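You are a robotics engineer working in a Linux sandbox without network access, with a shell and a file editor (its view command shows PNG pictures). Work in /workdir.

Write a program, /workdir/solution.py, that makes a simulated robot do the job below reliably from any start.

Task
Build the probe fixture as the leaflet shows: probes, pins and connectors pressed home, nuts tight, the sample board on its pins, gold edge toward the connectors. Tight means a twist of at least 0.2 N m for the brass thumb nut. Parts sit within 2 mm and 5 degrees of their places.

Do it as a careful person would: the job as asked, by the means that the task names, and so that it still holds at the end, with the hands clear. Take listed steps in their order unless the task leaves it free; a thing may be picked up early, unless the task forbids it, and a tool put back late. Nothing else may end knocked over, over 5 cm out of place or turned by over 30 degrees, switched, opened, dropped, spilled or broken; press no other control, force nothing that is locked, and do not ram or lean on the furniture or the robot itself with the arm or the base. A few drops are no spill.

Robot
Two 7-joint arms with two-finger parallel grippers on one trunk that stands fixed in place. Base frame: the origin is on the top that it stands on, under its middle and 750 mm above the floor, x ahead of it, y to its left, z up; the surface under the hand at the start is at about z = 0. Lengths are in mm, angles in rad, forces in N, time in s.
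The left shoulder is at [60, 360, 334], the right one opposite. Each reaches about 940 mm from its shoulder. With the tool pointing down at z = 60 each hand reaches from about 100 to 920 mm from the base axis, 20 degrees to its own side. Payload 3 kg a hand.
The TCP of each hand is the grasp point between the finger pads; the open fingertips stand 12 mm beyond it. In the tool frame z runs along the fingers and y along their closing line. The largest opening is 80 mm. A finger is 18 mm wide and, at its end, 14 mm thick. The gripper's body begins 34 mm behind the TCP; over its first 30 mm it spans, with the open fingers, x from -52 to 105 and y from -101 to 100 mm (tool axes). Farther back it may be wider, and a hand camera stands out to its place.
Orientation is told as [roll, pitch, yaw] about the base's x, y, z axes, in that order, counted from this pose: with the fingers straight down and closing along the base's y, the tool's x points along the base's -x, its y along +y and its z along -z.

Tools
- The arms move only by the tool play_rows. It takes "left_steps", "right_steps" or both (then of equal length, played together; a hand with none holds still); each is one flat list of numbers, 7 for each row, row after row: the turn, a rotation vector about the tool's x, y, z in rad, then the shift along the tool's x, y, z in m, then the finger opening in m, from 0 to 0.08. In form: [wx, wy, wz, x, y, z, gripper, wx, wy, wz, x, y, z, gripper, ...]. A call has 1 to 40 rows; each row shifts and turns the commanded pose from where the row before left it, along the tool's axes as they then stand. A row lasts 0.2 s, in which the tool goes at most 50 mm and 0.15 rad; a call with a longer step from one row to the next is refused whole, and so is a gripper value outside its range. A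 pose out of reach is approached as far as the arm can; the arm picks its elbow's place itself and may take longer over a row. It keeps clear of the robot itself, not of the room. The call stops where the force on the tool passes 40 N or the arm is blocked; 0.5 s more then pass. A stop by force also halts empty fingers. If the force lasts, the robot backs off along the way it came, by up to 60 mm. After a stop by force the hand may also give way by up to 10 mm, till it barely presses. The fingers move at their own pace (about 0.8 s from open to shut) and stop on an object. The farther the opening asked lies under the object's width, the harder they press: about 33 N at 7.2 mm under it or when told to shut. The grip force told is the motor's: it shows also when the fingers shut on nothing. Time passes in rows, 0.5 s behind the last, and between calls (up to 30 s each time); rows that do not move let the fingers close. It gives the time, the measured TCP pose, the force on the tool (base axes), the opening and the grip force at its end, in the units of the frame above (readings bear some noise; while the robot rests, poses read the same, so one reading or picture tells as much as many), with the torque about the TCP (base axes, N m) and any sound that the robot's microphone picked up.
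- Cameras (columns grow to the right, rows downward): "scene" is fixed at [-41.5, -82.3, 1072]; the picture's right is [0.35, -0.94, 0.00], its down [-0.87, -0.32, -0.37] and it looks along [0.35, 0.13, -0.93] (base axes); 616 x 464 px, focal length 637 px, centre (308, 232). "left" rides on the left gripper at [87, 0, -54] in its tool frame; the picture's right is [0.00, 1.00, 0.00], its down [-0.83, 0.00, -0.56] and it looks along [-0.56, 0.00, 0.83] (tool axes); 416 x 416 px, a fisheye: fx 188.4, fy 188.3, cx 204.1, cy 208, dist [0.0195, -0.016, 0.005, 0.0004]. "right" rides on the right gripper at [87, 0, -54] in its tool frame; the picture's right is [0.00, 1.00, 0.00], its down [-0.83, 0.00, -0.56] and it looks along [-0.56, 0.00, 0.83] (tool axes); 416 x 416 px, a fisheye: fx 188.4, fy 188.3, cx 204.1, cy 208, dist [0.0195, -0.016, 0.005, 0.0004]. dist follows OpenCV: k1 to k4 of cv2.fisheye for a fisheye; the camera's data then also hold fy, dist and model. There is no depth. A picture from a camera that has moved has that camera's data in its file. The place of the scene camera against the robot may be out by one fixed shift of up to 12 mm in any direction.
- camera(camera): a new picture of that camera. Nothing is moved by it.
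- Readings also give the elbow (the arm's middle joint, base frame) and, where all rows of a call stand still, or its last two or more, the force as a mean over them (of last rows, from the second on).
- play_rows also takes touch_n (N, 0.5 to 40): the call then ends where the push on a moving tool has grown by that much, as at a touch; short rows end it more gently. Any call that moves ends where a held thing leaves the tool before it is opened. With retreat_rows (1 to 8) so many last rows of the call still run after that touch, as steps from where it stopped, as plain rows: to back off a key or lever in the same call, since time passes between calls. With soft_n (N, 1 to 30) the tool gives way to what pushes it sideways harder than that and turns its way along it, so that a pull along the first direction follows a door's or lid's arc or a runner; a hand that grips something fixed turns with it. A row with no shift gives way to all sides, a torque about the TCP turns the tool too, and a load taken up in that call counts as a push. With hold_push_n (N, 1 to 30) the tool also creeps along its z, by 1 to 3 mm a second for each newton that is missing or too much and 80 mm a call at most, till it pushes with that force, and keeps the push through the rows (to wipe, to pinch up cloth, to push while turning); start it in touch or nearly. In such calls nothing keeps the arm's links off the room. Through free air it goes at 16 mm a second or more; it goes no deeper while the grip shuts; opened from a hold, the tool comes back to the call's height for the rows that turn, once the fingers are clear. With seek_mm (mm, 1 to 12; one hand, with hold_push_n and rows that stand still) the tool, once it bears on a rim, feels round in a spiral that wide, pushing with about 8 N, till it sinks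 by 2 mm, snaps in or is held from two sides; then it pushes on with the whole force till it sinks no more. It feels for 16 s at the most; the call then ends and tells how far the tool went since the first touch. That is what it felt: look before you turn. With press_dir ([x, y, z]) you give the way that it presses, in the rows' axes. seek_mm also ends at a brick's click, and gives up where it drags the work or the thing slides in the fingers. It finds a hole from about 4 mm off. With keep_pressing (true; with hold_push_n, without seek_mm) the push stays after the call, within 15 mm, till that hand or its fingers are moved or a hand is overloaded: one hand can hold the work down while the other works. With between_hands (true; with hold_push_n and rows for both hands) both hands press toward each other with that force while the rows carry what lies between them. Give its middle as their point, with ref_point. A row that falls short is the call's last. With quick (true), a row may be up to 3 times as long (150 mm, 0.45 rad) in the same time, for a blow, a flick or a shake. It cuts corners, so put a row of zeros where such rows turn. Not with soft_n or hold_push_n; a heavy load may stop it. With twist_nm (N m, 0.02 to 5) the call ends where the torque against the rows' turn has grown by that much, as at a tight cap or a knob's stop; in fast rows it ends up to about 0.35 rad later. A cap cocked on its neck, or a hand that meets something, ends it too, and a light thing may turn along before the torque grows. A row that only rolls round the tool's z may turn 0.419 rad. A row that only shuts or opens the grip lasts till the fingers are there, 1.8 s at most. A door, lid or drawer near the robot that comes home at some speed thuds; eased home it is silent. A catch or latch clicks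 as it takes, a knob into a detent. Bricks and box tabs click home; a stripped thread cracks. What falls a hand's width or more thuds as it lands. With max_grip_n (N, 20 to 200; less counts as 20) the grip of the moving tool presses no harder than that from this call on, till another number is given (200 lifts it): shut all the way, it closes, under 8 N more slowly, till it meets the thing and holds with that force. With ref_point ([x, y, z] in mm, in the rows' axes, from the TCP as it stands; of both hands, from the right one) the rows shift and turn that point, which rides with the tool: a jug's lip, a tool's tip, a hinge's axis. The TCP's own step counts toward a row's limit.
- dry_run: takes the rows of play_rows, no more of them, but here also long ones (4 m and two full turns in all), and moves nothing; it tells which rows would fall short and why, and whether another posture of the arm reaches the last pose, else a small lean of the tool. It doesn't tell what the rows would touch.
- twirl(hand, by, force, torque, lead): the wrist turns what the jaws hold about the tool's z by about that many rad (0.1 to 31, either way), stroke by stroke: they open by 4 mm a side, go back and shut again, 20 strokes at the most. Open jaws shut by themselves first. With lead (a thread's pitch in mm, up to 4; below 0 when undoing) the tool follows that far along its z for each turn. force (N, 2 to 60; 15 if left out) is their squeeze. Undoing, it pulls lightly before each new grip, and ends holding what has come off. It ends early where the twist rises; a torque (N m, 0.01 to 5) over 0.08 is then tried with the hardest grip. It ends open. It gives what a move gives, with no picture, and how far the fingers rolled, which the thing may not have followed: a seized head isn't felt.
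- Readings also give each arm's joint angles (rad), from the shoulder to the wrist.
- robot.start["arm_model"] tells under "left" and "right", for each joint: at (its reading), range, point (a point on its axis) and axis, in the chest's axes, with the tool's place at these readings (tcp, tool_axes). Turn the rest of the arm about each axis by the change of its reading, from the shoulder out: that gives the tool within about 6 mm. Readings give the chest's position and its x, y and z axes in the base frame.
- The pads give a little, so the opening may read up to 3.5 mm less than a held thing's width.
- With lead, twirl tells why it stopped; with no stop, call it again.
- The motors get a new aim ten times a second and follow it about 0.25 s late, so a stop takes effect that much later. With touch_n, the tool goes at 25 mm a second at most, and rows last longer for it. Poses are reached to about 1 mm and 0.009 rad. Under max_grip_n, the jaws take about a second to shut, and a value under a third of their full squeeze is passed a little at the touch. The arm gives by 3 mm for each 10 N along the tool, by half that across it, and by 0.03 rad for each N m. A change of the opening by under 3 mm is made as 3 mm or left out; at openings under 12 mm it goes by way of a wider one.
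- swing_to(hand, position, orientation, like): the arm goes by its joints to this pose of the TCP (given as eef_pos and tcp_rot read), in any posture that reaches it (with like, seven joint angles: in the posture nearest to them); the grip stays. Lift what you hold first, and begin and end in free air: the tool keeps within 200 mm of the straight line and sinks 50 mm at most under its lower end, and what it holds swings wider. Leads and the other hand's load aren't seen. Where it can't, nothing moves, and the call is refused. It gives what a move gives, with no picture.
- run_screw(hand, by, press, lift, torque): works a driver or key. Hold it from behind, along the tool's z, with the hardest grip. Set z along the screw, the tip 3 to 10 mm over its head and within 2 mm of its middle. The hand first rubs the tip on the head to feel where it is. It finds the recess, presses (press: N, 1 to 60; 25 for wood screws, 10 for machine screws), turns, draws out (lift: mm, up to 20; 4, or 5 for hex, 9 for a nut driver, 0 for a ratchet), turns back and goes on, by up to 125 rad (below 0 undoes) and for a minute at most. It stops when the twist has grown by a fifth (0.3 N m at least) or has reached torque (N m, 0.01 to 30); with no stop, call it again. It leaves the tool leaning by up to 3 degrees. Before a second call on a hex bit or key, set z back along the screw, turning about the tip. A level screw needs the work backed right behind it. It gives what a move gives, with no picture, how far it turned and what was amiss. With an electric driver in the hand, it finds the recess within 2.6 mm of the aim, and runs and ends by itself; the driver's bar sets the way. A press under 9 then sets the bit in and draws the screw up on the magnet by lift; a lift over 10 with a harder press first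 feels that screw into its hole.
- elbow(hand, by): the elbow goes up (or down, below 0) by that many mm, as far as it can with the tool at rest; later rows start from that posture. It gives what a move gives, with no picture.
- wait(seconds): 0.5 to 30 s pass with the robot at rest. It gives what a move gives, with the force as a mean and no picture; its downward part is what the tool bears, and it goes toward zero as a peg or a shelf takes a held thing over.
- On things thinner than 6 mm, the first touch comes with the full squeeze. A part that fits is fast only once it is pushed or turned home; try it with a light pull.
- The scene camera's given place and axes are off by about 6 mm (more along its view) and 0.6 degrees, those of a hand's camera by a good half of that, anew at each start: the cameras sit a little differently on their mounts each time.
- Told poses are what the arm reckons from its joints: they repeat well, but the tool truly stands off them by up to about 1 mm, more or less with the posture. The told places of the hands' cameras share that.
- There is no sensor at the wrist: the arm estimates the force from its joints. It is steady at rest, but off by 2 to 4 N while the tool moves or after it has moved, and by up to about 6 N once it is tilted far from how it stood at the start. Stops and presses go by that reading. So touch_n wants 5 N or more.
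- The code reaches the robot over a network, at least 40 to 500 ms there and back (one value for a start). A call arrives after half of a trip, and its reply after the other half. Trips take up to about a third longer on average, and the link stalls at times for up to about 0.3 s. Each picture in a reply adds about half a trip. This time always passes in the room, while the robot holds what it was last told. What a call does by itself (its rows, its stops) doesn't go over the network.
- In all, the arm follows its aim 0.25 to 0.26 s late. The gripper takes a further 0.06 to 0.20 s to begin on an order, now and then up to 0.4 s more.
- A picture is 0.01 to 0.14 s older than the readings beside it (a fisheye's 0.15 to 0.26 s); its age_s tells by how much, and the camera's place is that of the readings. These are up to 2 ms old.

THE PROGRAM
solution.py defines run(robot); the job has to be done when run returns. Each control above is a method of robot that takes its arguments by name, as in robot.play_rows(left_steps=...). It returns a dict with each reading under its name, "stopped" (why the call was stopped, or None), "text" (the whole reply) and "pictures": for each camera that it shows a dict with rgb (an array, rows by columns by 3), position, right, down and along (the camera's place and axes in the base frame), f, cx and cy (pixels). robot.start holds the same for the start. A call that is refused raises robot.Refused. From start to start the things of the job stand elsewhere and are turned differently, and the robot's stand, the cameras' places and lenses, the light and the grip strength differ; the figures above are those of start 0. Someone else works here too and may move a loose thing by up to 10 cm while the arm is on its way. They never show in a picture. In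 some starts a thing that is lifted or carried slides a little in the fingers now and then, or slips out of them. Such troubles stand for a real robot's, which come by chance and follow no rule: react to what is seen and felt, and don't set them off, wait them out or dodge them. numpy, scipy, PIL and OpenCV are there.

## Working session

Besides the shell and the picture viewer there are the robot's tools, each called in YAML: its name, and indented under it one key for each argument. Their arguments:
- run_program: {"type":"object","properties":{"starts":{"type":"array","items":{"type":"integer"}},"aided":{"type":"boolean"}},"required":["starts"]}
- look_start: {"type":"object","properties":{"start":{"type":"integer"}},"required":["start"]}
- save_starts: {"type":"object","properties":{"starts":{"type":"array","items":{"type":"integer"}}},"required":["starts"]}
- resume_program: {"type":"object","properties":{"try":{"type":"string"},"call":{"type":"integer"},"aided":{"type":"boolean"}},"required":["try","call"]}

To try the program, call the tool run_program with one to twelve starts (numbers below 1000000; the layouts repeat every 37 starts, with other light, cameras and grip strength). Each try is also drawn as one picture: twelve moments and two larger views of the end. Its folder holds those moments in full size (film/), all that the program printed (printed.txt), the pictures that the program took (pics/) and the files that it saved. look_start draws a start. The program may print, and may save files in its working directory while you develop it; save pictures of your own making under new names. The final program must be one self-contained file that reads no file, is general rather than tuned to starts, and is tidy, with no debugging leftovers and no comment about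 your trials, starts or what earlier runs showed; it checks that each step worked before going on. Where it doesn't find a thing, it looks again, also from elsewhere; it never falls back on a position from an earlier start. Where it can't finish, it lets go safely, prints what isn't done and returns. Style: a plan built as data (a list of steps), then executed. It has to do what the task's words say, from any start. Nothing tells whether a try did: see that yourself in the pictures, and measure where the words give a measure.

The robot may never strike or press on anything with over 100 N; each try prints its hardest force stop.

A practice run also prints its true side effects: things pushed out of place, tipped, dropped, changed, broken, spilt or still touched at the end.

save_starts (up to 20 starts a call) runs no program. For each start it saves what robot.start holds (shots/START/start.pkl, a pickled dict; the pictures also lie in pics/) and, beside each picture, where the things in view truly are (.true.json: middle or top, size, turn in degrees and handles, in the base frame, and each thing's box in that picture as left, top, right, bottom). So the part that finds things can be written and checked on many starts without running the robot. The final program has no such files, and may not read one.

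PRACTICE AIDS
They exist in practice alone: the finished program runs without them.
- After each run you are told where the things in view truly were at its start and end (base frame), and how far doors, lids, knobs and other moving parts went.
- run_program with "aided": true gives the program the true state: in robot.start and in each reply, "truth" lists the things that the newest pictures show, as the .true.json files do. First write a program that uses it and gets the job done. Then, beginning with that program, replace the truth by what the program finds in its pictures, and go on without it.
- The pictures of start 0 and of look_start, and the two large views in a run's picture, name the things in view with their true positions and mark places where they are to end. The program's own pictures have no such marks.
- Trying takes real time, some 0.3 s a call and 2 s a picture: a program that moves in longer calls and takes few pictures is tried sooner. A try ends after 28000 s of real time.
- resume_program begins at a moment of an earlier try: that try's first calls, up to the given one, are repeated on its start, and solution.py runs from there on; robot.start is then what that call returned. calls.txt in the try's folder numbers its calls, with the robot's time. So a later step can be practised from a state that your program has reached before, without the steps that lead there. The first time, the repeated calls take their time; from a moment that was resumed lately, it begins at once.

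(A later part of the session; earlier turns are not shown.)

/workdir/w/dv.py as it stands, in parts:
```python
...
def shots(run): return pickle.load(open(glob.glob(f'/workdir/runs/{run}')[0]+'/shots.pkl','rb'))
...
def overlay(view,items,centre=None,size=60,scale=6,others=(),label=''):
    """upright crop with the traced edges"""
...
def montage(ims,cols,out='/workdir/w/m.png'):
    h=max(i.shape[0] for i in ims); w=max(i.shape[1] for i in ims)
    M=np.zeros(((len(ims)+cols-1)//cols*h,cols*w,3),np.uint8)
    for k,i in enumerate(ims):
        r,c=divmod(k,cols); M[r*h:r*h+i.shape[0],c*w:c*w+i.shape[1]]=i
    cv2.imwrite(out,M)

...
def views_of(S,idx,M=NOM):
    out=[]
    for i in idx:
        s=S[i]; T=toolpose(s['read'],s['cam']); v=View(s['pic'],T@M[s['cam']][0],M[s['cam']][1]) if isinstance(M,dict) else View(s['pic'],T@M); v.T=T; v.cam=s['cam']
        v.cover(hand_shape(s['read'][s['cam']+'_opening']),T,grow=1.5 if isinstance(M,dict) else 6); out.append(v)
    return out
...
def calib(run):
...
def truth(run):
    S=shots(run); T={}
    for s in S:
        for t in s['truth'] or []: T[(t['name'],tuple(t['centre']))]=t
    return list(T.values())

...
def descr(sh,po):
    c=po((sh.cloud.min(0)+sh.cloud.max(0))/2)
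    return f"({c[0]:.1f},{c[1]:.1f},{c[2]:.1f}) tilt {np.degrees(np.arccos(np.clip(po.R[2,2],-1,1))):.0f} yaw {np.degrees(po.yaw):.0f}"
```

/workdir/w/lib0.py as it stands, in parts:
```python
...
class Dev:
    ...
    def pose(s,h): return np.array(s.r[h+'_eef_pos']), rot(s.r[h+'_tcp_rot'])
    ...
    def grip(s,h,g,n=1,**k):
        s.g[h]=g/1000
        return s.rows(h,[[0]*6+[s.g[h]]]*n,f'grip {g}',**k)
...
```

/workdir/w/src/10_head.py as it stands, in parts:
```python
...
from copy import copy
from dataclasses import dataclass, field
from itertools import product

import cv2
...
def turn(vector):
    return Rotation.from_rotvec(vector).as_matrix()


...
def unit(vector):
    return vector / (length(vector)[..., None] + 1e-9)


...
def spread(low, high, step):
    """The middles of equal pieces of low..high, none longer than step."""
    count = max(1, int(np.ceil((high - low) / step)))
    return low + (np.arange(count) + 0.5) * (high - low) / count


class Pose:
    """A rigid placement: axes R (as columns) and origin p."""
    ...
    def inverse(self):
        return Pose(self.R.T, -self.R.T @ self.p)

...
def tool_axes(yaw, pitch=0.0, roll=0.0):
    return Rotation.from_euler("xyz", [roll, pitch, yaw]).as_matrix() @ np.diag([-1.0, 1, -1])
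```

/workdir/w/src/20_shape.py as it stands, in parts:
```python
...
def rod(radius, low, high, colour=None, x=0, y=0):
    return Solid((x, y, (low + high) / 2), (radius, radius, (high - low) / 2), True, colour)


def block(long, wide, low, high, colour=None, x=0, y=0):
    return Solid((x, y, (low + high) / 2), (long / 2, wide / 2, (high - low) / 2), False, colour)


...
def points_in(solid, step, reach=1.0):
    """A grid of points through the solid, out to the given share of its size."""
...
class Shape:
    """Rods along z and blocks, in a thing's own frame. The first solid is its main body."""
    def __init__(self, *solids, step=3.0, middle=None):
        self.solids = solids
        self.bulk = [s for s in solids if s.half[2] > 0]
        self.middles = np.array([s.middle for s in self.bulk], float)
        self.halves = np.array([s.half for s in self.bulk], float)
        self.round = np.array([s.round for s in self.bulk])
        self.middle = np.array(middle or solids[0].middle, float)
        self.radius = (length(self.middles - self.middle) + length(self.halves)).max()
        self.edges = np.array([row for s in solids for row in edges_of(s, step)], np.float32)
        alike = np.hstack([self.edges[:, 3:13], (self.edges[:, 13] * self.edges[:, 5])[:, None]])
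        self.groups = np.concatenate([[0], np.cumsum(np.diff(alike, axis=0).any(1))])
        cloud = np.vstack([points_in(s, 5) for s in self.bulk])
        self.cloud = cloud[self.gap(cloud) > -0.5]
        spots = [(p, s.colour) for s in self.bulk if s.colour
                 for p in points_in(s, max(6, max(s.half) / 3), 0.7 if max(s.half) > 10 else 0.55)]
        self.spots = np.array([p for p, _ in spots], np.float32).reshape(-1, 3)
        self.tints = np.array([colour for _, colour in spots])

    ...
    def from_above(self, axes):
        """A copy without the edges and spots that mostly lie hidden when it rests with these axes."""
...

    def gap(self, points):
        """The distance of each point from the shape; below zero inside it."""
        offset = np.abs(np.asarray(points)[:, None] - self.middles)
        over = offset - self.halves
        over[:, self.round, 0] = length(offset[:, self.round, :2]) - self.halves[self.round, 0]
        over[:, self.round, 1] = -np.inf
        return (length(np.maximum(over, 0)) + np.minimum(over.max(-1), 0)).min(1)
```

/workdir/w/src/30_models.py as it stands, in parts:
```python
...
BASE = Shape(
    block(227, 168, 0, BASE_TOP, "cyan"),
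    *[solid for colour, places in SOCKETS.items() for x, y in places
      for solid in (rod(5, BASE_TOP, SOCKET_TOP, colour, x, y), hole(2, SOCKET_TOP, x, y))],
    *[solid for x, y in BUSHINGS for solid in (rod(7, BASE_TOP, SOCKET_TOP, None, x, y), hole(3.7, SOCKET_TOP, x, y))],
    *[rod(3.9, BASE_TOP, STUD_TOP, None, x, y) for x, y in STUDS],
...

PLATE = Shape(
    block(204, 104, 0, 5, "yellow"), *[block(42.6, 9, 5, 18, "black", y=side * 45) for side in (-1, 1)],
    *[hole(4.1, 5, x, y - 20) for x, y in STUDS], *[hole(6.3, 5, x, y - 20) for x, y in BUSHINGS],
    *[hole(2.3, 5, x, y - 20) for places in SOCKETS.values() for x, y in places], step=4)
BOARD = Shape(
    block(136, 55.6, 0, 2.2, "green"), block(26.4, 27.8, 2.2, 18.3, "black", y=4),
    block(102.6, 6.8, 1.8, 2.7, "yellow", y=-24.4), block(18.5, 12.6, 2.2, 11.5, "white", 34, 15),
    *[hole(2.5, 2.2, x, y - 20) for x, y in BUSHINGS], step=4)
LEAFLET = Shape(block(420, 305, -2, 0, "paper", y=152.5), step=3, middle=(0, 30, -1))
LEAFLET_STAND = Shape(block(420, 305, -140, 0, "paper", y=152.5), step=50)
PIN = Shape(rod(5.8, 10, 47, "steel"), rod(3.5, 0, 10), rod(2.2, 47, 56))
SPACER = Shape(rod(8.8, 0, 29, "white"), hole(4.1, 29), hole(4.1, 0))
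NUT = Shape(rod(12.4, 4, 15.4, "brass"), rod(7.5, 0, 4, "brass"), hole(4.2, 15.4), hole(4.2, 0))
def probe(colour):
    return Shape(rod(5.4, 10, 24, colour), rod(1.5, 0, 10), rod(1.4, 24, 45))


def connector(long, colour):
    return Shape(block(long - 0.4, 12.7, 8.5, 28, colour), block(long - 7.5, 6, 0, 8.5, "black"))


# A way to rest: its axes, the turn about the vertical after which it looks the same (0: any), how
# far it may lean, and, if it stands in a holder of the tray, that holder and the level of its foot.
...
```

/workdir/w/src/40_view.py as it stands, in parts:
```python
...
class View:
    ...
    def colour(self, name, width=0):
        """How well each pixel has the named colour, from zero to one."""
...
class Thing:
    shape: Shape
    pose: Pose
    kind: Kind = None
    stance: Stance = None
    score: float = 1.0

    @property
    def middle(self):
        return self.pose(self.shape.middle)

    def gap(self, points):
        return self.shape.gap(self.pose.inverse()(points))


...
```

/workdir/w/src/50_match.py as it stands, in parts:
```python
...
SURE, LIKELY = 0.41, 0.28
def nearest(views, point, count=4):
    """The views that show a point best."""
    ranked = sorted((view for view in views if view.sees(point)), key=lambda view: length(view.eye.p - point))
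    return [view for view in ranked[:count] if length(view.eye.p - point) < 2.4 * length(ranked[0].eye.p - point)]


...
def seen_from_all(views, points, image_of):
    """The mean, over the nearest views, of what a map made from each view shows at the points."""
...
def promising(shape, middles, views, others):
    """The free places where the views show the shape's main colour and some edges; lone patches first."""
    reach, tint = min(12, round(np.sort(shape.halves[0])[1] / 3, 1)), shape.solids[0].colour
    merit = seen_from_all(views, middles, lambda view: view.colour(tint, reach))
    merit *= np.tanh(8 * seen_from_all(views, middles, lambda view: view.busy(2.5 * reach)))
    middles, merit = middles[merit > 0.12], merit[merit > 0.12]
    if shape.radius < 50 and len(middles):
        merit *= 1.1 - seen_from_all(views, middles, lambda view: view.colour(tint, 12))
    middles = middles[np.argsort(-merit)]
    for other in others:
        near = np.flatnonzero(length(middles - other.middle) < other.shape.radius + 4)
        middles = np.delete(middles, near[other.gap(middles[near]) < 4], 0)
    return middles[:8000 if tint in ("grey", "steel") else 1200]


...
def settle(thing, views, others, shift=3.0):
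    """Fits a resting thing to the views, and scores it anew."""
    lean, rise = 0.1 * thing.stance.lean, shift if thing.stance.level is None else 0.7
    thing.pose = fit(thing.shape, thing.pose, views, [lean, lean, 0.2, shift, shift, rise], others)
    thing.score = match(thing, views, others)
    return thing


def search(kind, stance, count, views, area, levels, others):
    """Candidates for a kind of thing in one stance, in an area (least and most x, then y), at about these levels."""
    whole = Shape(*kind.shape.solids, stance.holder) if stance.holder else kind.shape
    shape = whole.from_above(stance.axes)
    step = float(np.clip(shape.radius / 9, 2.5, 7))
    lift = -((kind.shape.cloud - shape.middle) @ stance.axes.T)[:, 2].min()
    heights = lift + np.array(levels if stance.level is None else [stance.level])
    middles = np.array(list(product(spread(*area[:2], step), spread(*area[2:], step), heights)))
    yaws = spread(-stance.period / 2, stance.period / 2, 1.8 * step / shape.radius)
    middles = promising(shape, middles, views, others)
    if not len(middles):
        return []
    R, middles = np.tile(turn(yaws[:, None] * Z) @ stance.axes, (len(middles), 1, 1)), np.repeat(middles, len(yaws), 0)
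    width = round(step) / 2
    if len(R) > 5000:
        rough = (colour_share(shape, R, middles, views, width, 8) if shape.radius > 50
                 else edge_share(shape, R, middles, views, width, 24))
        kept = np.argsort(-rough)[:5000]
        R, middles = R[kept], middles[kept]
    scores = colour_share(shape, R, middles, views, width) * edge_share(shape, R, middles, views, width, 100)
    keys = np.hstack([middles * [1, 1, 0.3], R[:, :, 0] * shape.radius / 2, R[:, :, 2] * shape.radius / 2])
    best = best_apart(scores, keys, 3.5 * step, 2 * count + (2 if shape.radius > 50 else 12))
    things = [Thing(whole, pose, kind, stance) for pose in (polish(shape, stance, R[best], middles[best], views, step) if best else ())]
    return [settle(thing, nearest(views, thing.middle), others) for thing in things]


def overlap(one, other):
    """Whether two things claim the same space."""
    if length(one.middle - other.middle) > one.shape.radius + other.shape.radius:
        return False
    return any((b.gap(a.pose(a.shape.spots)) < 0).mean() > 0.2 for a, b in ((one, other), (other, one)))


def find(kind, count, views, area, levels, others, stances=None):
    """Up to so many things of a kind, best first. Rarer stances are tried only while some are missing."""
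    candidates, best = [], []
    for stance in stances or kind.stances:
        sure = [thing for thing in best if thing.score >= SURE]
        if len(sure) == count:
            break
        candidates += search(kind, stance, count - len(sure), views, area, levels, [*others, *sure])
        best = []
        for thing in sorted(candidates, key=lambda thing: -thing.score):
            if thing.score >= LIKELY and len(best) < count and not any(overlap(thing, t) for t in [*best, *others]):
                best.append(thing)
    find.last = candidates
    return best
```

```bash
cd /workdir/w; cp -r src src_v0; python3 - <<'E'
import re
def sub(f,a,b):
    s=open(f).read(); assert s.count(a)==1,(f,a,s.count(a)); open(f,'w').write(s.replace(a,b))
f='src/10_head.py'
sub(f,"from dataclasses import dataclass, field\n","from dataclasses import dataclass\nfrom functools import lru_cache\n")
sub(f,'''    return Rotation.from_euler("xyz", [roll, pitch, yaw]).as_matrix() @ np.diag([-1.0, 1, -1])
''','''    return Rotation.from_euler("xyz", [roll, pitch, yaw]).as_matrix() @ np.diag([-1.0, 1, -1])


def tilt_of(direction):
    """The turn that takes the vertical to a direction."""
    return unit(np.cross(Z, direction)) * np.arccos(np.clip(direction[2], -1, 1))


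def angle_between(one, other):
    return np.arccos(np.clip(((one.R * other.R).sum() - 1) / 2, -1, 1))


def around(point, reach):
    """A square area: least and most x, then y."""
    return point[0] - reach, point[0] + reach, point[1] - reach, point[1] + reach
''')
f='src/20_shape.py'
sub(f,"points_in(s, 5) for s in self.bulk","points_in(s, max(5, step / 3)) for s in self.bulk")
sub(f,'''    def gap(self, points):
        """The distance''','''    def lowest(self, pose):
        return (self.middles @ pose.R[2] - self.halves @ np.abs(pose.R[2])).min() + pose.p[2]

    def gap(self, points):
        """The distance''')
f='src/50_match.py'
sub(f,'''    whole = Shape(*kind.shape.solids, stance.holder) if stance.holder else kind.shape
    shape = whole.from_above(stance.axes)
''','''    shape = kind.shape.from_above(stance.axes)
''')
sub(f,"Thing(whole, pose, kind, stance) for pose","Thing(kind.shape, pose, kind, stance) for pose")
sub(f,"near[other.gap(middles[near]) < 4]","near[other.gap(middles[near]) < 2]")
sub(f,"    return any((b.gap(a.pose(a.shape.spots)) < 0).mean() > 0.2 for a, b in ((one, other), (other, one)))",
"    return any((b.gap(a.pose(a.shape.core)) < 0).mean() > 0.2 for a, b in ((one, other), (other, one)))")
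sub('src/20_shape.py',"        spots = [(p, s.colour)","        self.core = points_in(solids[0], max(4, max(solids[0].half) / 3), 0.6)\n        spots = [(p, s.colour)")
s=open(f).read(); i=s.index('def find(kind')
s=s[:i]+'''def find(kind, count, views, area, levels, others, stances):
    """Up to so many things of a kind, best first. Later stances are tried only while some are missing."""
    candidates, best = [], []
    for stance in stances:
        sure = [thing for thing in best if thing.score >= SURE]
        if len(sure) == count:
            break
        candidates += search(kind, stance, count - len(sure), views, area, levels, [*others, *sure])
        best = []
        for thing in sorted(candidates, key=lambda thing: -thing.score):
            if thing.score >= LIKELY and len(best) < count and not any(overlap(thing, t) for t in [*best, *others]):
                best.append(thing)
    for view in views:
        view.maps.clear()
    return best


def find_bulky(views, area):
    """Points on what else stands on the table: dark bins, which are tall, and cloth."""
    xs, ys = spread(*area[:2], 8), spread(*area[2:], 8)
    grid = np.array(list(product(xs, ys, [40.0])))
    dark, cloth = (seen_from_all(views, grid, lambda view: view.colour(name)) for name in ("black", "cloth"))
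    taken = cv2.morphologyEx(np.uint8(dark + cloth > 0.55).reshape(len(xs), -1), cv2.MORPH_OPEN, np.ones((6, 6)))
    count, labels = cv2.connectedComponents(taken)
    patches = [labels.ravel() == label for label in range(1, count)]
    return np.vstack([np.zeros((0, 3))] + [grid[patch] + rise * Z for patch in patches
                                           for rise in ((5, 40, 75) if dark[patch].mean() > 0.2 else (5,))])


'''
open(f,'w').write(s)
f='src/30_models.py'
s=open(f).read(); i=s.index('# A way to rest')
s=s[:i]+'''@lru_cache(None)
def hand(narrow, wide):
    """The gripper in its tool frame. Each finger fills its way between the two openings."""
    fingers = [block(20, thick + (wide - narrow) / 2, low, high, y=side * (thick + (wide + narrow) / 2) / 2)
               for thick, low, high in ((14, -8, 12), (21, -18, -8), (29, -34, -18)) for side in (-1, 1)]
    return Shape(*fingers, block(44, 204, -110, -34), block(27, 34, -80, -45, x=-38.5),
                 block(38, 34, -85, -49, x=91), rod(48, -260, -110), step=20)


MOUNT = Pose(Rotation.from_euler("zy", [np.pi / 2, -0.5968]).as_matrix(), (86.55, 0, -53.35))
PADS = Shape(*[block(17.8, 9, -6.3, 8.6, "black", y=side * 44.5) for side in (-1, 1)], step=2)

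# A way to rest: its axes, the turn about the vertical after which it looks the same (0: any),
# how far it may lean and, where that is certain, the level of its foot.
Stance = namedtuple("Stance", "axes period lean level", defaults=(1.0, None))

# A way to be held: the tool's pose in the part's frame, the width between the pads, and how poor a hold it is.
Grip = namedtuple("Grip", "pose width cost")


def tipped(*degrees, axis=Y):
    return [Stance(turn(axis * np.radians(angle)), 2 * np.pi) for angle in degrees]


def grips(width, points, yaw=0.0, pitch=0.0, roll=0.0, backs=(0, 3.5), cost=0.0):
    """Grips at each of the points, best first: leaning or not, drawn back or not, the camera on either side."""
    leans = np.radians([0, 15, -15, 30, -30, 45, -45])
    for (rank, point), lean, back, way in product(enumerate(points), leans, backs, (0, np.pi)):
        R = tool_axes(yaw, pitch, roll) @ turn(lean * Y) @ turn(way * Z)
        yield Grip(Pose(R, point - back * R[:, 2]), width, cost + 0.7 * rank + 3 * abs(lean) + 0.15 * back)


def side_grips(width, *levels, yaw=0.0, cost=0.5):
    return grips(width, [level * Z for level in levels], yaw, np.pi / 2, backs=(0, 4, 7), cost=cost)


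def spins(count):
    return [Pose(turn(2 * np.pi * i / count * Z)) for i in range(count)]


@dataclass(eq=False)
class Kind:
    """twins are the turns after which it is the same thing; racks are its places on the tray."""
    name: str
    shape: Shape
    count: int
    stances: list
    twins: list = ()
    grips: list = ()
    racks: list = ()

    def __post_init__(self):
        def fits(grip):
            return hand(grip.width + 5, grip.width + 12).gap(grip.pose.inverse()(self.shape.cloud)).min() > 0.5

        self.grips = sorted(filter(fits, self.grips), key=lambda grip: grip.cost)


def probe_kind(colour):
    return Kind(f"{colour} probe", probe(colour), 3, tipped(90, 45, 135), spins(24),
                [*grips(11, [24.5 * Z], backs=(0, 2.5, 5)), *side_grips(11, 17, 6)], PROBE_RACKS)


def connector_kind(colour, long):
    along = [x * X for x in (0, long / 2 - 9, 9 - long / 2)]
    return Kind(f"{colour} connector", connector(long, colour), 1,
                [Stance(np.eye(3), np.pi, 0.2), *tipped(90, 45, axis=X), *tipped(90, 180, 45), *tipped(135, axis=X)], spins(2),
                [*grips(13, [25 * Z + x for x in along], backs=(0, 3, 6)), *grips(long, [25 * Z], np.pi / 2, cost=1),
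                 *side_grips(long, 16, 11, yaw=np.pi / 2), *grips(13, [12 * Z + along[2]], pitch=np.pi / 2, cost=1),
                 *grips(13, [12 * Z], pitch=np.pi, cost=1), *grips(long, [12 * Z], np.pi / 2, np.pi, cost=1)],
                [CONNECTOR_RACKS[long]])


FLAT = Stance(np.eye(3), 2 * np.pi, 0, 0)
KINDS = {kind.name: kind for kind in (
    Kind("base", BASE, 1, [FLAT]),
    Kind("leaflet", LEAFLET, 1, [Stance(turn(-Z * np.pi / 2) @ turn(X * np.pi / 3), 1.2, 0, 4)]),
    Kind("plate", PLATE, 1, [Stance(np.eye(3), np.pi)], spins(2), [*grips(10, [(0, 45, 19)])]),
    Kind("board", BOARD, 1, [Stance(np.eye(3), 2 * np.pi)], spins(1), [*grips(28, [(0, 4, 15.5)])]),
    Kind("tray", TRAY, 1, [FLAT]),
    probe_kind("red"), probe_kind("blue"),
    Kind("pin", PIN, 2, tipped(90, 45, 135), spins(24),
         [*grips(12, [36 * Z, 42 * Z]), *side_grips(12, 28, 16)], PIN_RACKS),
    Kind("nut", NUT, 4, [Stance(np.eye(3), 0, 0.3), *tipped(90, 40, 135, 180)], spins(24),
         [*grips(25, [15.5 * Z]), *side_grips(25, 10), *grips(25, [2.5 * Z], pitch=np.pi, cost=1)]),
    Kind("spacer", SPACER, 4, [Stance(np.eye(3), 0, 0.1), Stance(turn(Y * np.pi / 2), np.pi), *tipped(35)],
         spins(24) + [Pose(turn(np.pi * Y), 29 * Z) @ spin for spin in spins(24)],
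         [*grips(17, [27 * Z, 30 * Z]), *side_grips(17, 14.5, 6),
          *grips(29, [(x, 0, 14.5) for x in (0, 5, -5)], roll=np.pi / 2, backs=(4,), cost=1)]),
    connector_kind("green", 34), connector_kind("grey", 44),
)}


'''
s=s.replace('''

PLATE = Shape(''','''
PROBE_RACKS = list(product((-75, -25, 25), (-92, -46), [9]))
PIN_RACKS = [(75, -92, 9), (75, -46, 9)]
CONNECTOR_RACKS = {44: (-45, 92, 11), 34: (47, 92, 11)}
TRAY = Shape(
    block(200, 230, 0, 7, "grey"), *[rod(5.8, 7, 19, "black", x, y) for x, y, _ in PROBE_RACKS],
    *[rod(8, 7, 19, "black", x, y) for x, y, _ in PIN_RACKS], *[rod(3, 7, 19, None, x, 46) for x in (-75, -25, 25, 75)],
    *[block(long + 1.4, 14.3, 7, 21, "black", x, y) for long, (x, y, _) in CONNECTOR_RACKS.items()], step=4)

PLATE = Shape(''')
open(f,'w').write(s)
sub('src/40_view.py',"    score: float = 1.0\n","    score: float = 1.0\n    seat: Pose = None\n")
E
python3 build.py; cat > t22.py <<'E'
from dv import *
import time
np.set_printoptions(precision=1,suppress=True,linewidth=200)
print({k.name:len(k.grips) for k in KINDS.values()})
ims=[]
for run in [f'013_start{a}' for a in sys.argv[1:]]:
    S=shots(run); M=calib(run); T=truth(run); V=views_of(S,[0,1,2,3,4,5,10,11,12,13,14],M); known=[]; t0=time.process_time()
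    for n in ('base','leaflet','plate','board','tray'):
        k=KINDS[n]; F=find(k,1,V,(420,600,-300,300) if n=='leaflet' else (80,520,-520,650),[17],known,k.stances); known+=F
        if n=='leaflet' and F: F[0].shape=LEAFLET_STAND
    tray=known[-1]; out=[f'{t.kind.name} {t.score:.2f}' for t in known]+[descr(tray.shape,tray.pose)]
    V+=views_of(S,[8,9],M)
    for k in KINDS.values():
        c=[settle(Thing(k.shape,tray.pose@Pose(p=r),k,Stance(np.eye(3),0,0,r[2])),nearest(V,tray.pose(r)),known,1.0) for r in k.racks]
        if c: out.append(k.name[:4]+' '+' '.join(f'{t.score*100:.0f}' for t in c))
    B=find_bulky(V,(90,620,-700,800))
    print(run,f'{time.process_time()-t0:.0f}s',' | '.join(out),[(z,B[B[:,2]==z].min(0)[:2],B[B[:,2]==z].max(0)[:2]) for z in (115,) if (B[:,2]==z).any()],flush=True)
    ims.append(overlay(V[-2],[(tray.shape,tray.pose)],scale=1.3))
montage(ims,3)
E
OMP_NUM_THREADS=1 python3 t22.py 1 2 3 6 8 9 12 17 20 24 26 28
```

```text
{'base': 0, 'leaflet': 0, 'plate': 18, 'board': 16, 'tray': 0, 'red probe': 126, 'blue probe': 126, 'pin': 140, 'nut': 98, 'spacer': 182, 'green connector': 322, 'grey connector': 308}
013_start1 13s base 0.53 | leaflet 0.68 | plate 0.54 | board 0.59 | (294.3,348.2,28.2) tilt 0 yaw -3 | red  0 0 0 0 0 0 | blue 0 0 0 0 0 0 | pin 4 7 | gree 0 | grey 5 [(115, array([244.3, 588.6]), array([616., 796.]))]
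013_start2 14s base 0.54 | leaflet 0.47 | plate 0.60 | board 0.60 | (298.5,359.1,28.1) tilt 0 yaw 3 | red  0 0 0 0 0 0 | blue 0 0 0 0 0 0 | pin 1 4 | gree 0 | grey 11 [(115, array([244.3, 588.6]), array([616., 796.]))]
013_start3 14s base 0.57 | leaflet 0.62 | plate 0.51 | board 0.46 | (287.6,300.0,28.2) tilt 0 yaw 9 | red  0 0 0 0 0 0 | blue 0 0 0 0 0 0 | pin 0 2 | gree 0 | grey 17 [(115, array([236.3, 540.7]), array([616., 796.]))]
013_start6 13s base 0.63 | leaflet 0.55 | plate 0.62 | board 0.52 | tray 0.29 | (334.9,-36.2,11.1) tilt 0 yaw -90 | red  0 50 0 0 49 49 | blue 51 0 47 44 0 0 | pin 44 41 | gree 0 | grey 46 [(115, array([ 244.3, -696. ]), array([616., 796.]))]
013_start8 14s base 0.54 | leaflet 0.45 | plate 0.59 | board 0.56 | (332.0,408.2,28.1) tilt 1 yaw -2 | red  0 0 0 0 0 0 | blue 0 0 0 0 0 0 | pin 1 4 | gree 0 | grey 5 [(115, array([244.3, 628.5]), array([616., 796.]))]
013_start9 15s base 0.53 | leaflet 0.42 | plate 0.68 | board 0.58 | tray 0.30 | (335.1,-128.0,11.1) tilt 0 yaw -86 | red  0 48 0 0 49 47 | blue 55 0 51 44 0 0 | pin 45 41 | gree 0 | grey 14 [(115, array([244.3, 524.7]), array([616., 796.]))]
013_start12 14s base 0.61 | leaflet 0.39 | plate 0.64 | board 0.51 | (264.4,311.5,28.0) tilt 0 yaw -9 | red  0 0 0 0 0 0 | blue 0 0 0 0 0 0 | pin 1 8 | gree 0 | grey 0 [(115, array([244.3, 540.7]), array([616., 796.]))]
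013_start17 13s base 0.50 | leaflet 0.55 | plate 0.55 | board 0.52 | tray 0.31 | (335.4,-85.1,11.2) tilt 0 yaw -90 | red  0 46 0 0 48 48 | blue 52 0 50 47 0 0 | pin 46 45 | gree 0 | grey 14 [(115, array([244.3, 596.5]), array([616., 796.]))]
013_start20 13s base 0.55 | leaflet 0.60 | plate 0.59 | board 0.54 | (278.1,380.3,27.8) tilt 1 yaw 11 | red  0 0 0 0 0 0 | blue 0 0 0 0 0 0 | pin 1 3 | gree 0 | grey 5 [(115, array([244.3, 572.6]), array([616., 796.]))]
013_start24 14s base 0.57 | leaflet 0.52 | plate 0.62 | board 0.50 | (304.2,280.4,28.4) tilt 0 yaw -1 | red  0 0 0 0 0 0 | blue 0 0 0 0 0 0 | pin 0 3 | gree 0 | grey 0 [(115, array([244.3, 484.8]), array([600.2, 796. ]))]
013_start26 13s base 0.63 | leaflet 0.53 | plate 0.60 | board 0.51 | (295.2,62.8,28.9) tilt 0 yaw -6 | red  0 0 0 0 0 0 | blue 0 0 0 0 0 0 | pin 1 3 | gree 0 | grey 0 [(115, array([252.2, 277.4]), array([616. , 580.6]))]
013_start28 13s base 0.61 | leaflet 0.67 | plate 0.66 | board 0.56 | (295.2,353.7,27.9) tilt 0 yaw -7 | red  0 0 0 0 0 0 | blue 0 0 0 0 0 0 | pin 2 5 | gree 0 | grey 3 [(115, array([236.3, 572.6]), array([616., 796.]))]
```

View /workdir/w/m.png

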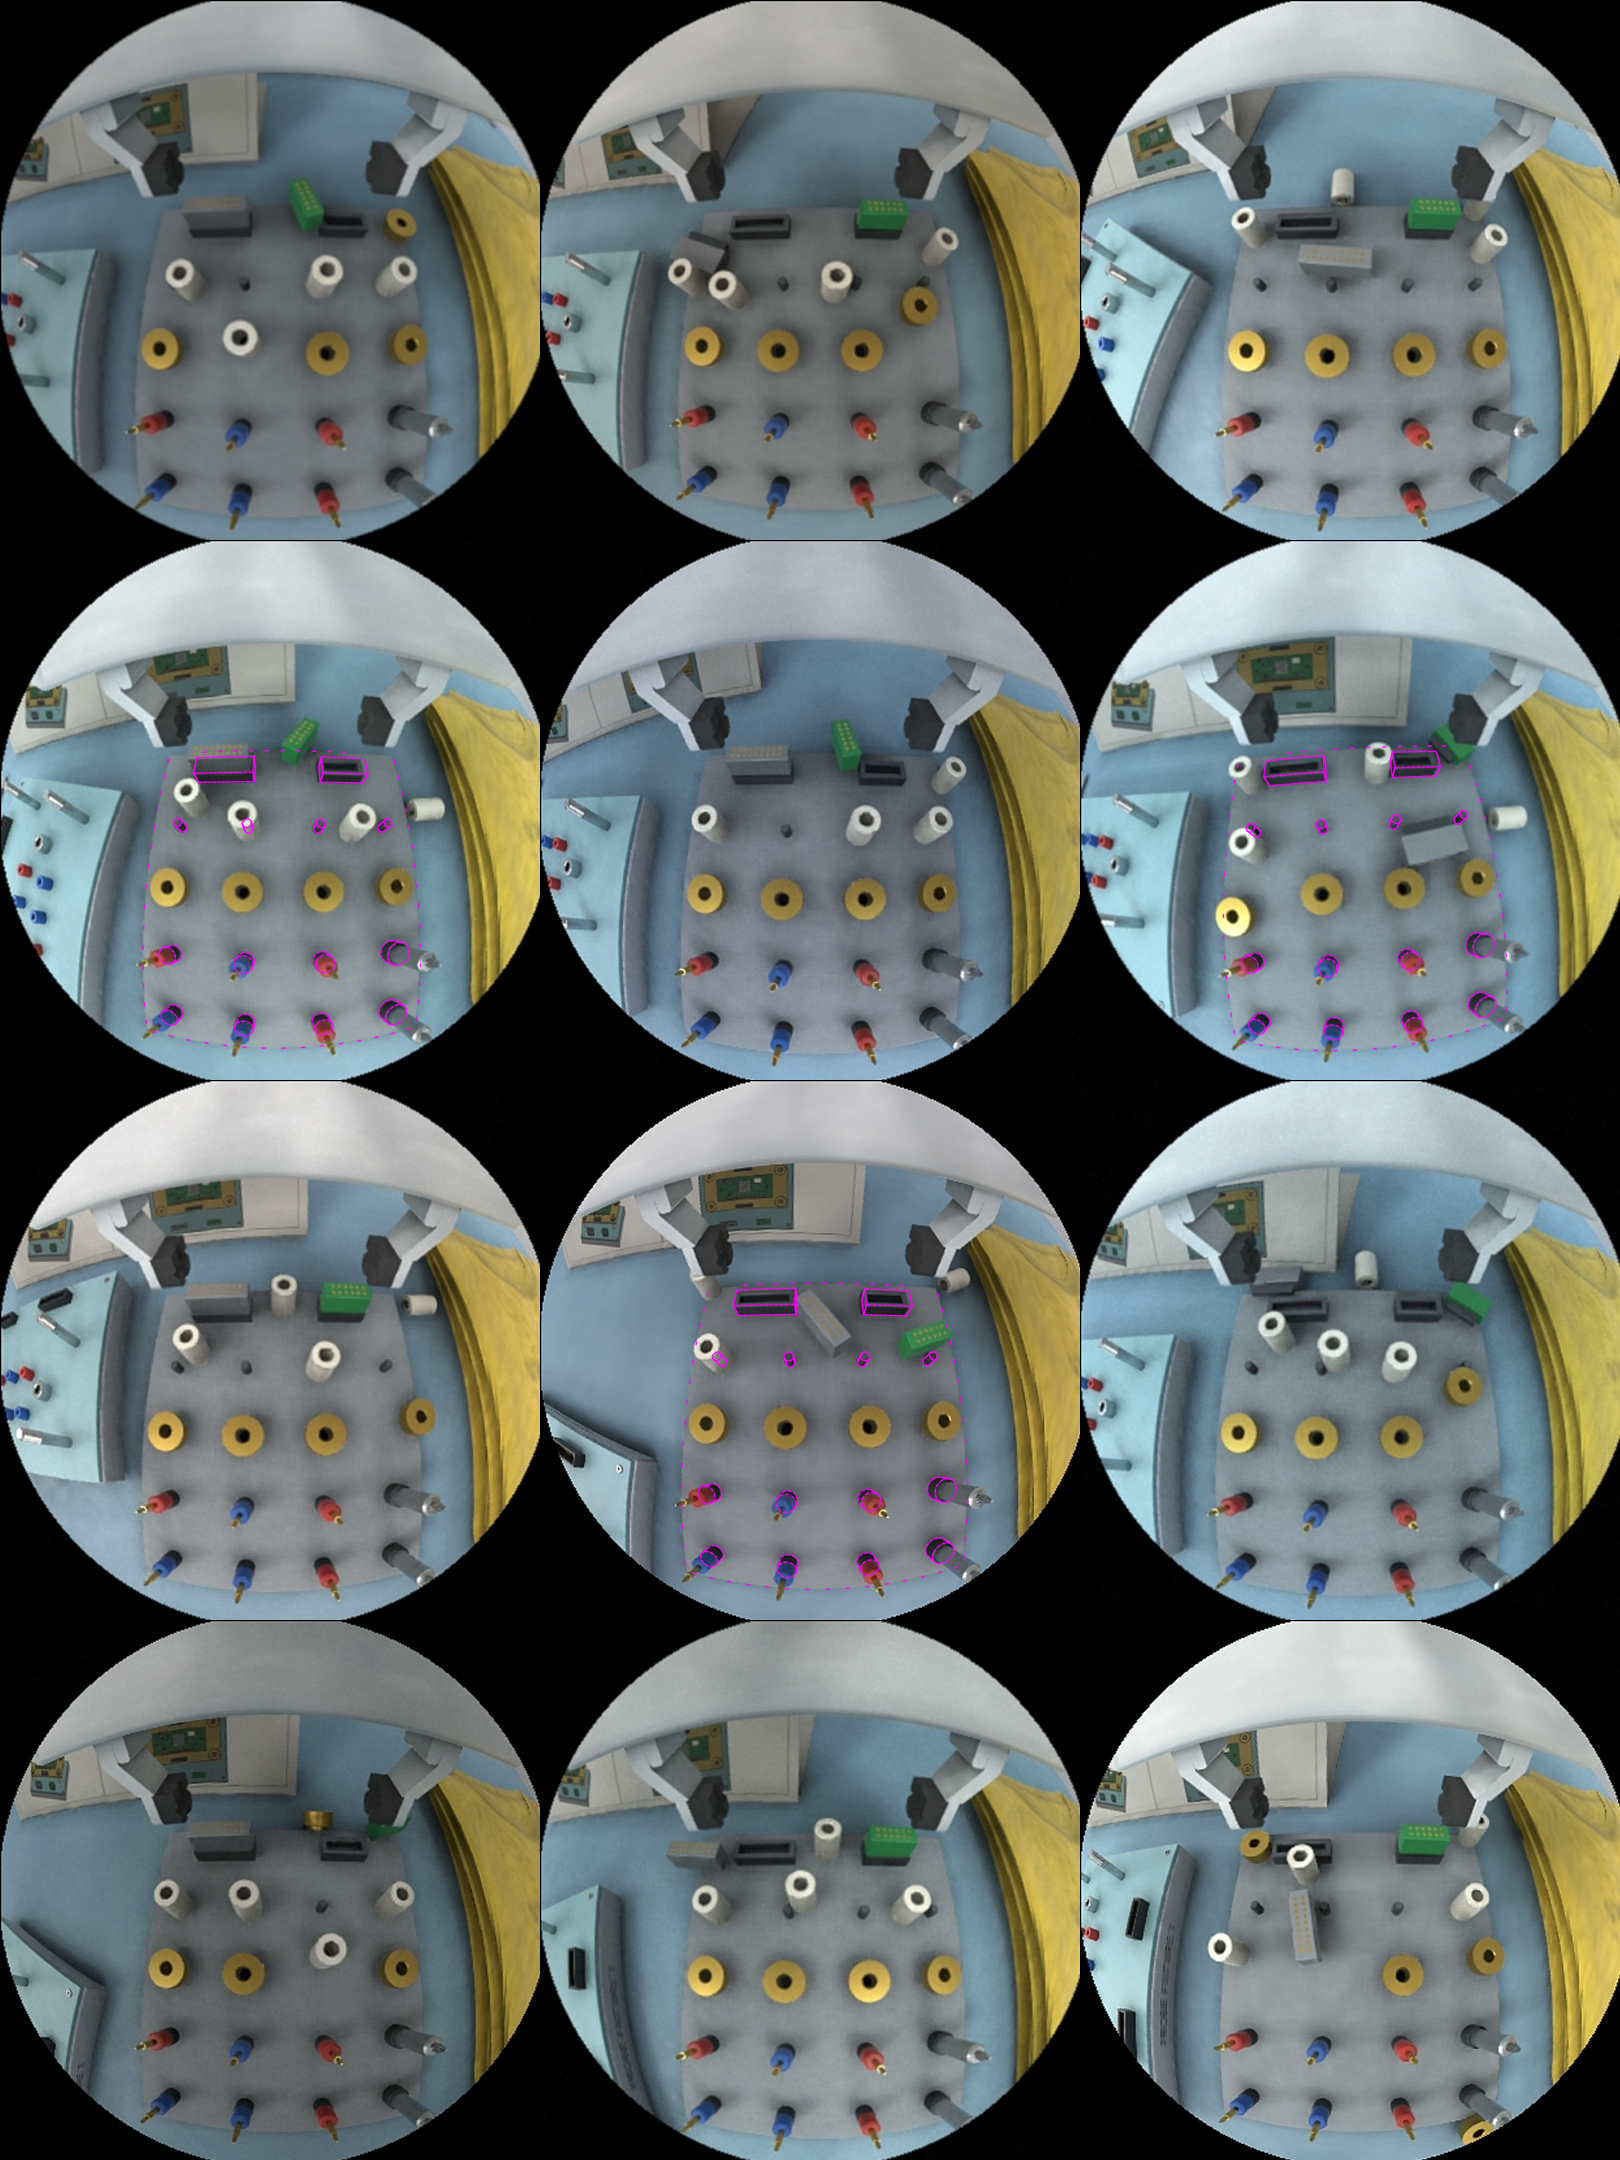

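```bash
cd /workdir/w; cat > t23.py <<'E'
from dv import *
import time
np.set_printoptions(precision=1,suppress=True,linewidth=200)
full=Shape(*TRAY.solids,*[rod(5.4,19,33,None,x,y) for x,y,_ in PROBE_RACKS],*[rod(5.8,19,56,None,x,y) for x,y,_ in PIN_RACKS],step=4)
for run in [f'013_start{a}' for a in sys.argv[1:]]:
    S=shots(run); M=calib(run); V=views_of(S,[0,1,2,3,4,5,10,11,12,13,14],M); known=[]
    for n in ('base','leaflet','plate','board'):
        k=KINDS[n]; F=find(k,1,V,(420,600,-300,300) if n=='leaflet' else (80,520,-520,650),[17],known,k.stances); known+=F
        if n=='leaflet' and F: F[0].shape=LEAFLET_STAND
    for sh in (TRAY,full):
        k=Kind('tray',sh,1,[FLAT]); c=sorted(search(k,FLAT,1,V,(80,520,-520,650),[0],known),key=lambda t:-t.score)
        print(run[9:],' | '.join(f'{t.score:.2f} {t.pose.p[0]:.0f},{t.pose.p[1]:.0f},{np.degrees(t.pose.yaw):.0f}' for t in c),flush=True)
E
(OMP_NUM_THREADS=1 python3 t23.py 1 2 3 6 8 9 > o1.txt &  OMP_NUM_THREADS=1 python3 t23.py 12 17 20 24 26 28 > o2.txt; wait); cat o1.txt o2.txt
```

```text
1 0.26 335,-86,-90 | 0.05 330,-88,86 | 0.04 366,-73,-3 | 0.04 315,-107,179
1 0.44 335,-85,-90 | 0.06 317,-63,1 | 0.05 334,-95,90 | 0.04 316,-102,-179
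2 0.24 335,-86,-90 | 0.08 335,-85,90 | 0.04 314,-108,178 | 0.04 330,-77,-9
2 0.39 335,-86,-90 | 0.06 320,-67,-1 | 0.05 317,-102,-179 | 0.04 338,-55,15
3 0.25 335,-136,-90 | 0.09 337,-136,89 | 0.04 317,-154,-179 | 0.02 322,-163,-176
3 0.40 336,-136,-90 | 0.07 335,-138,89 | 0.05 316,-115,1 | 0.04 317,-154,-179
6 0.29 335,-36,-90 | 0.04 381,-36,-90 | 0.04 365,-22,-2 | 0.03 308,-61,172
6 0.49 335,-36,-90 | 0.06 319,-18,-2 | 0.05 317,-52,-179 | 0.05 333,-39,87
8 0.22 336,-35,-90 | 0.04 381,-35,-90 | 0.03 318,-50,-179 | 0.03 363,-21,-1
8 0.40 336,-35,-90 | 0.05 334,-34,90 | 0.04 319,-17,-1 | 0.04 317,-50,-178
9 0.30 335,-128,-86 | 0.09 334,-128,94 | 0.06 381,-125,-86 | 0.05 367,-112,-1
9 0.48 335,-128,-86 | 0.08 381,-125,-86 | 0.07 333,-131,97 | 0.07 316,-108,4
12 0.23 336,-135,-89 | 0.07 363,-120,-0 | 0.04 317,-153,-180 | 0.03 348,-130,-18
12 0.35 336,-135,-90 | 0.07 318,-114,1 | 0.06 335,-135,90 | 0.05 311,-156,176
17 0.31 335,-85,-90 | 0.09 334,-84,90 | 0.05 382,-85,-90 | 0.04 318,-101,-178
17 0.51 335,-85,-90 | 0.12 334,-81,-93 | 0.07 334,-86,88 | 0.05 315,-102,-180
20 0.27 335,-85,-90 | 0.09 339,-89,-95 | 0.05 340,-74,-96 | 0.04 317,-102,-178
20 0.43 335,-85,-90 | 0.13 339,-93,-95 | 0.09 340,-76,-96 | 0.05 315,-102,-179
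24 0.28 335,-186,-90 | 0.07 336,-185,90 | 0.05 381,-186,-90 | 0.04 318,-203,179
24 0.43 335,-186,-90 | 0.08 329,-198,-84 | 0.06 336,-186,90 | 0.05 316,-203,-179
26 0.22 335,-385,-90 | 0.04 503,659,-13 | 0.03 461,633,-179 | 0.03 396,655,173
26 0.36 335,-385,-90 | 0.05 363,638,-174 | 0.04 446,637,-174 | 0.04 405,639,-173
28 0.26 335,-86,-90 | 0.09 334,-85,91 | 0.06 322,-74,-6 | 0.04 312,-108,178
28 0.40 335,-86,-90 | 0.06 315,-103,-179 | 0.05 318,-65,0 | 0.05 326,-83,97
```

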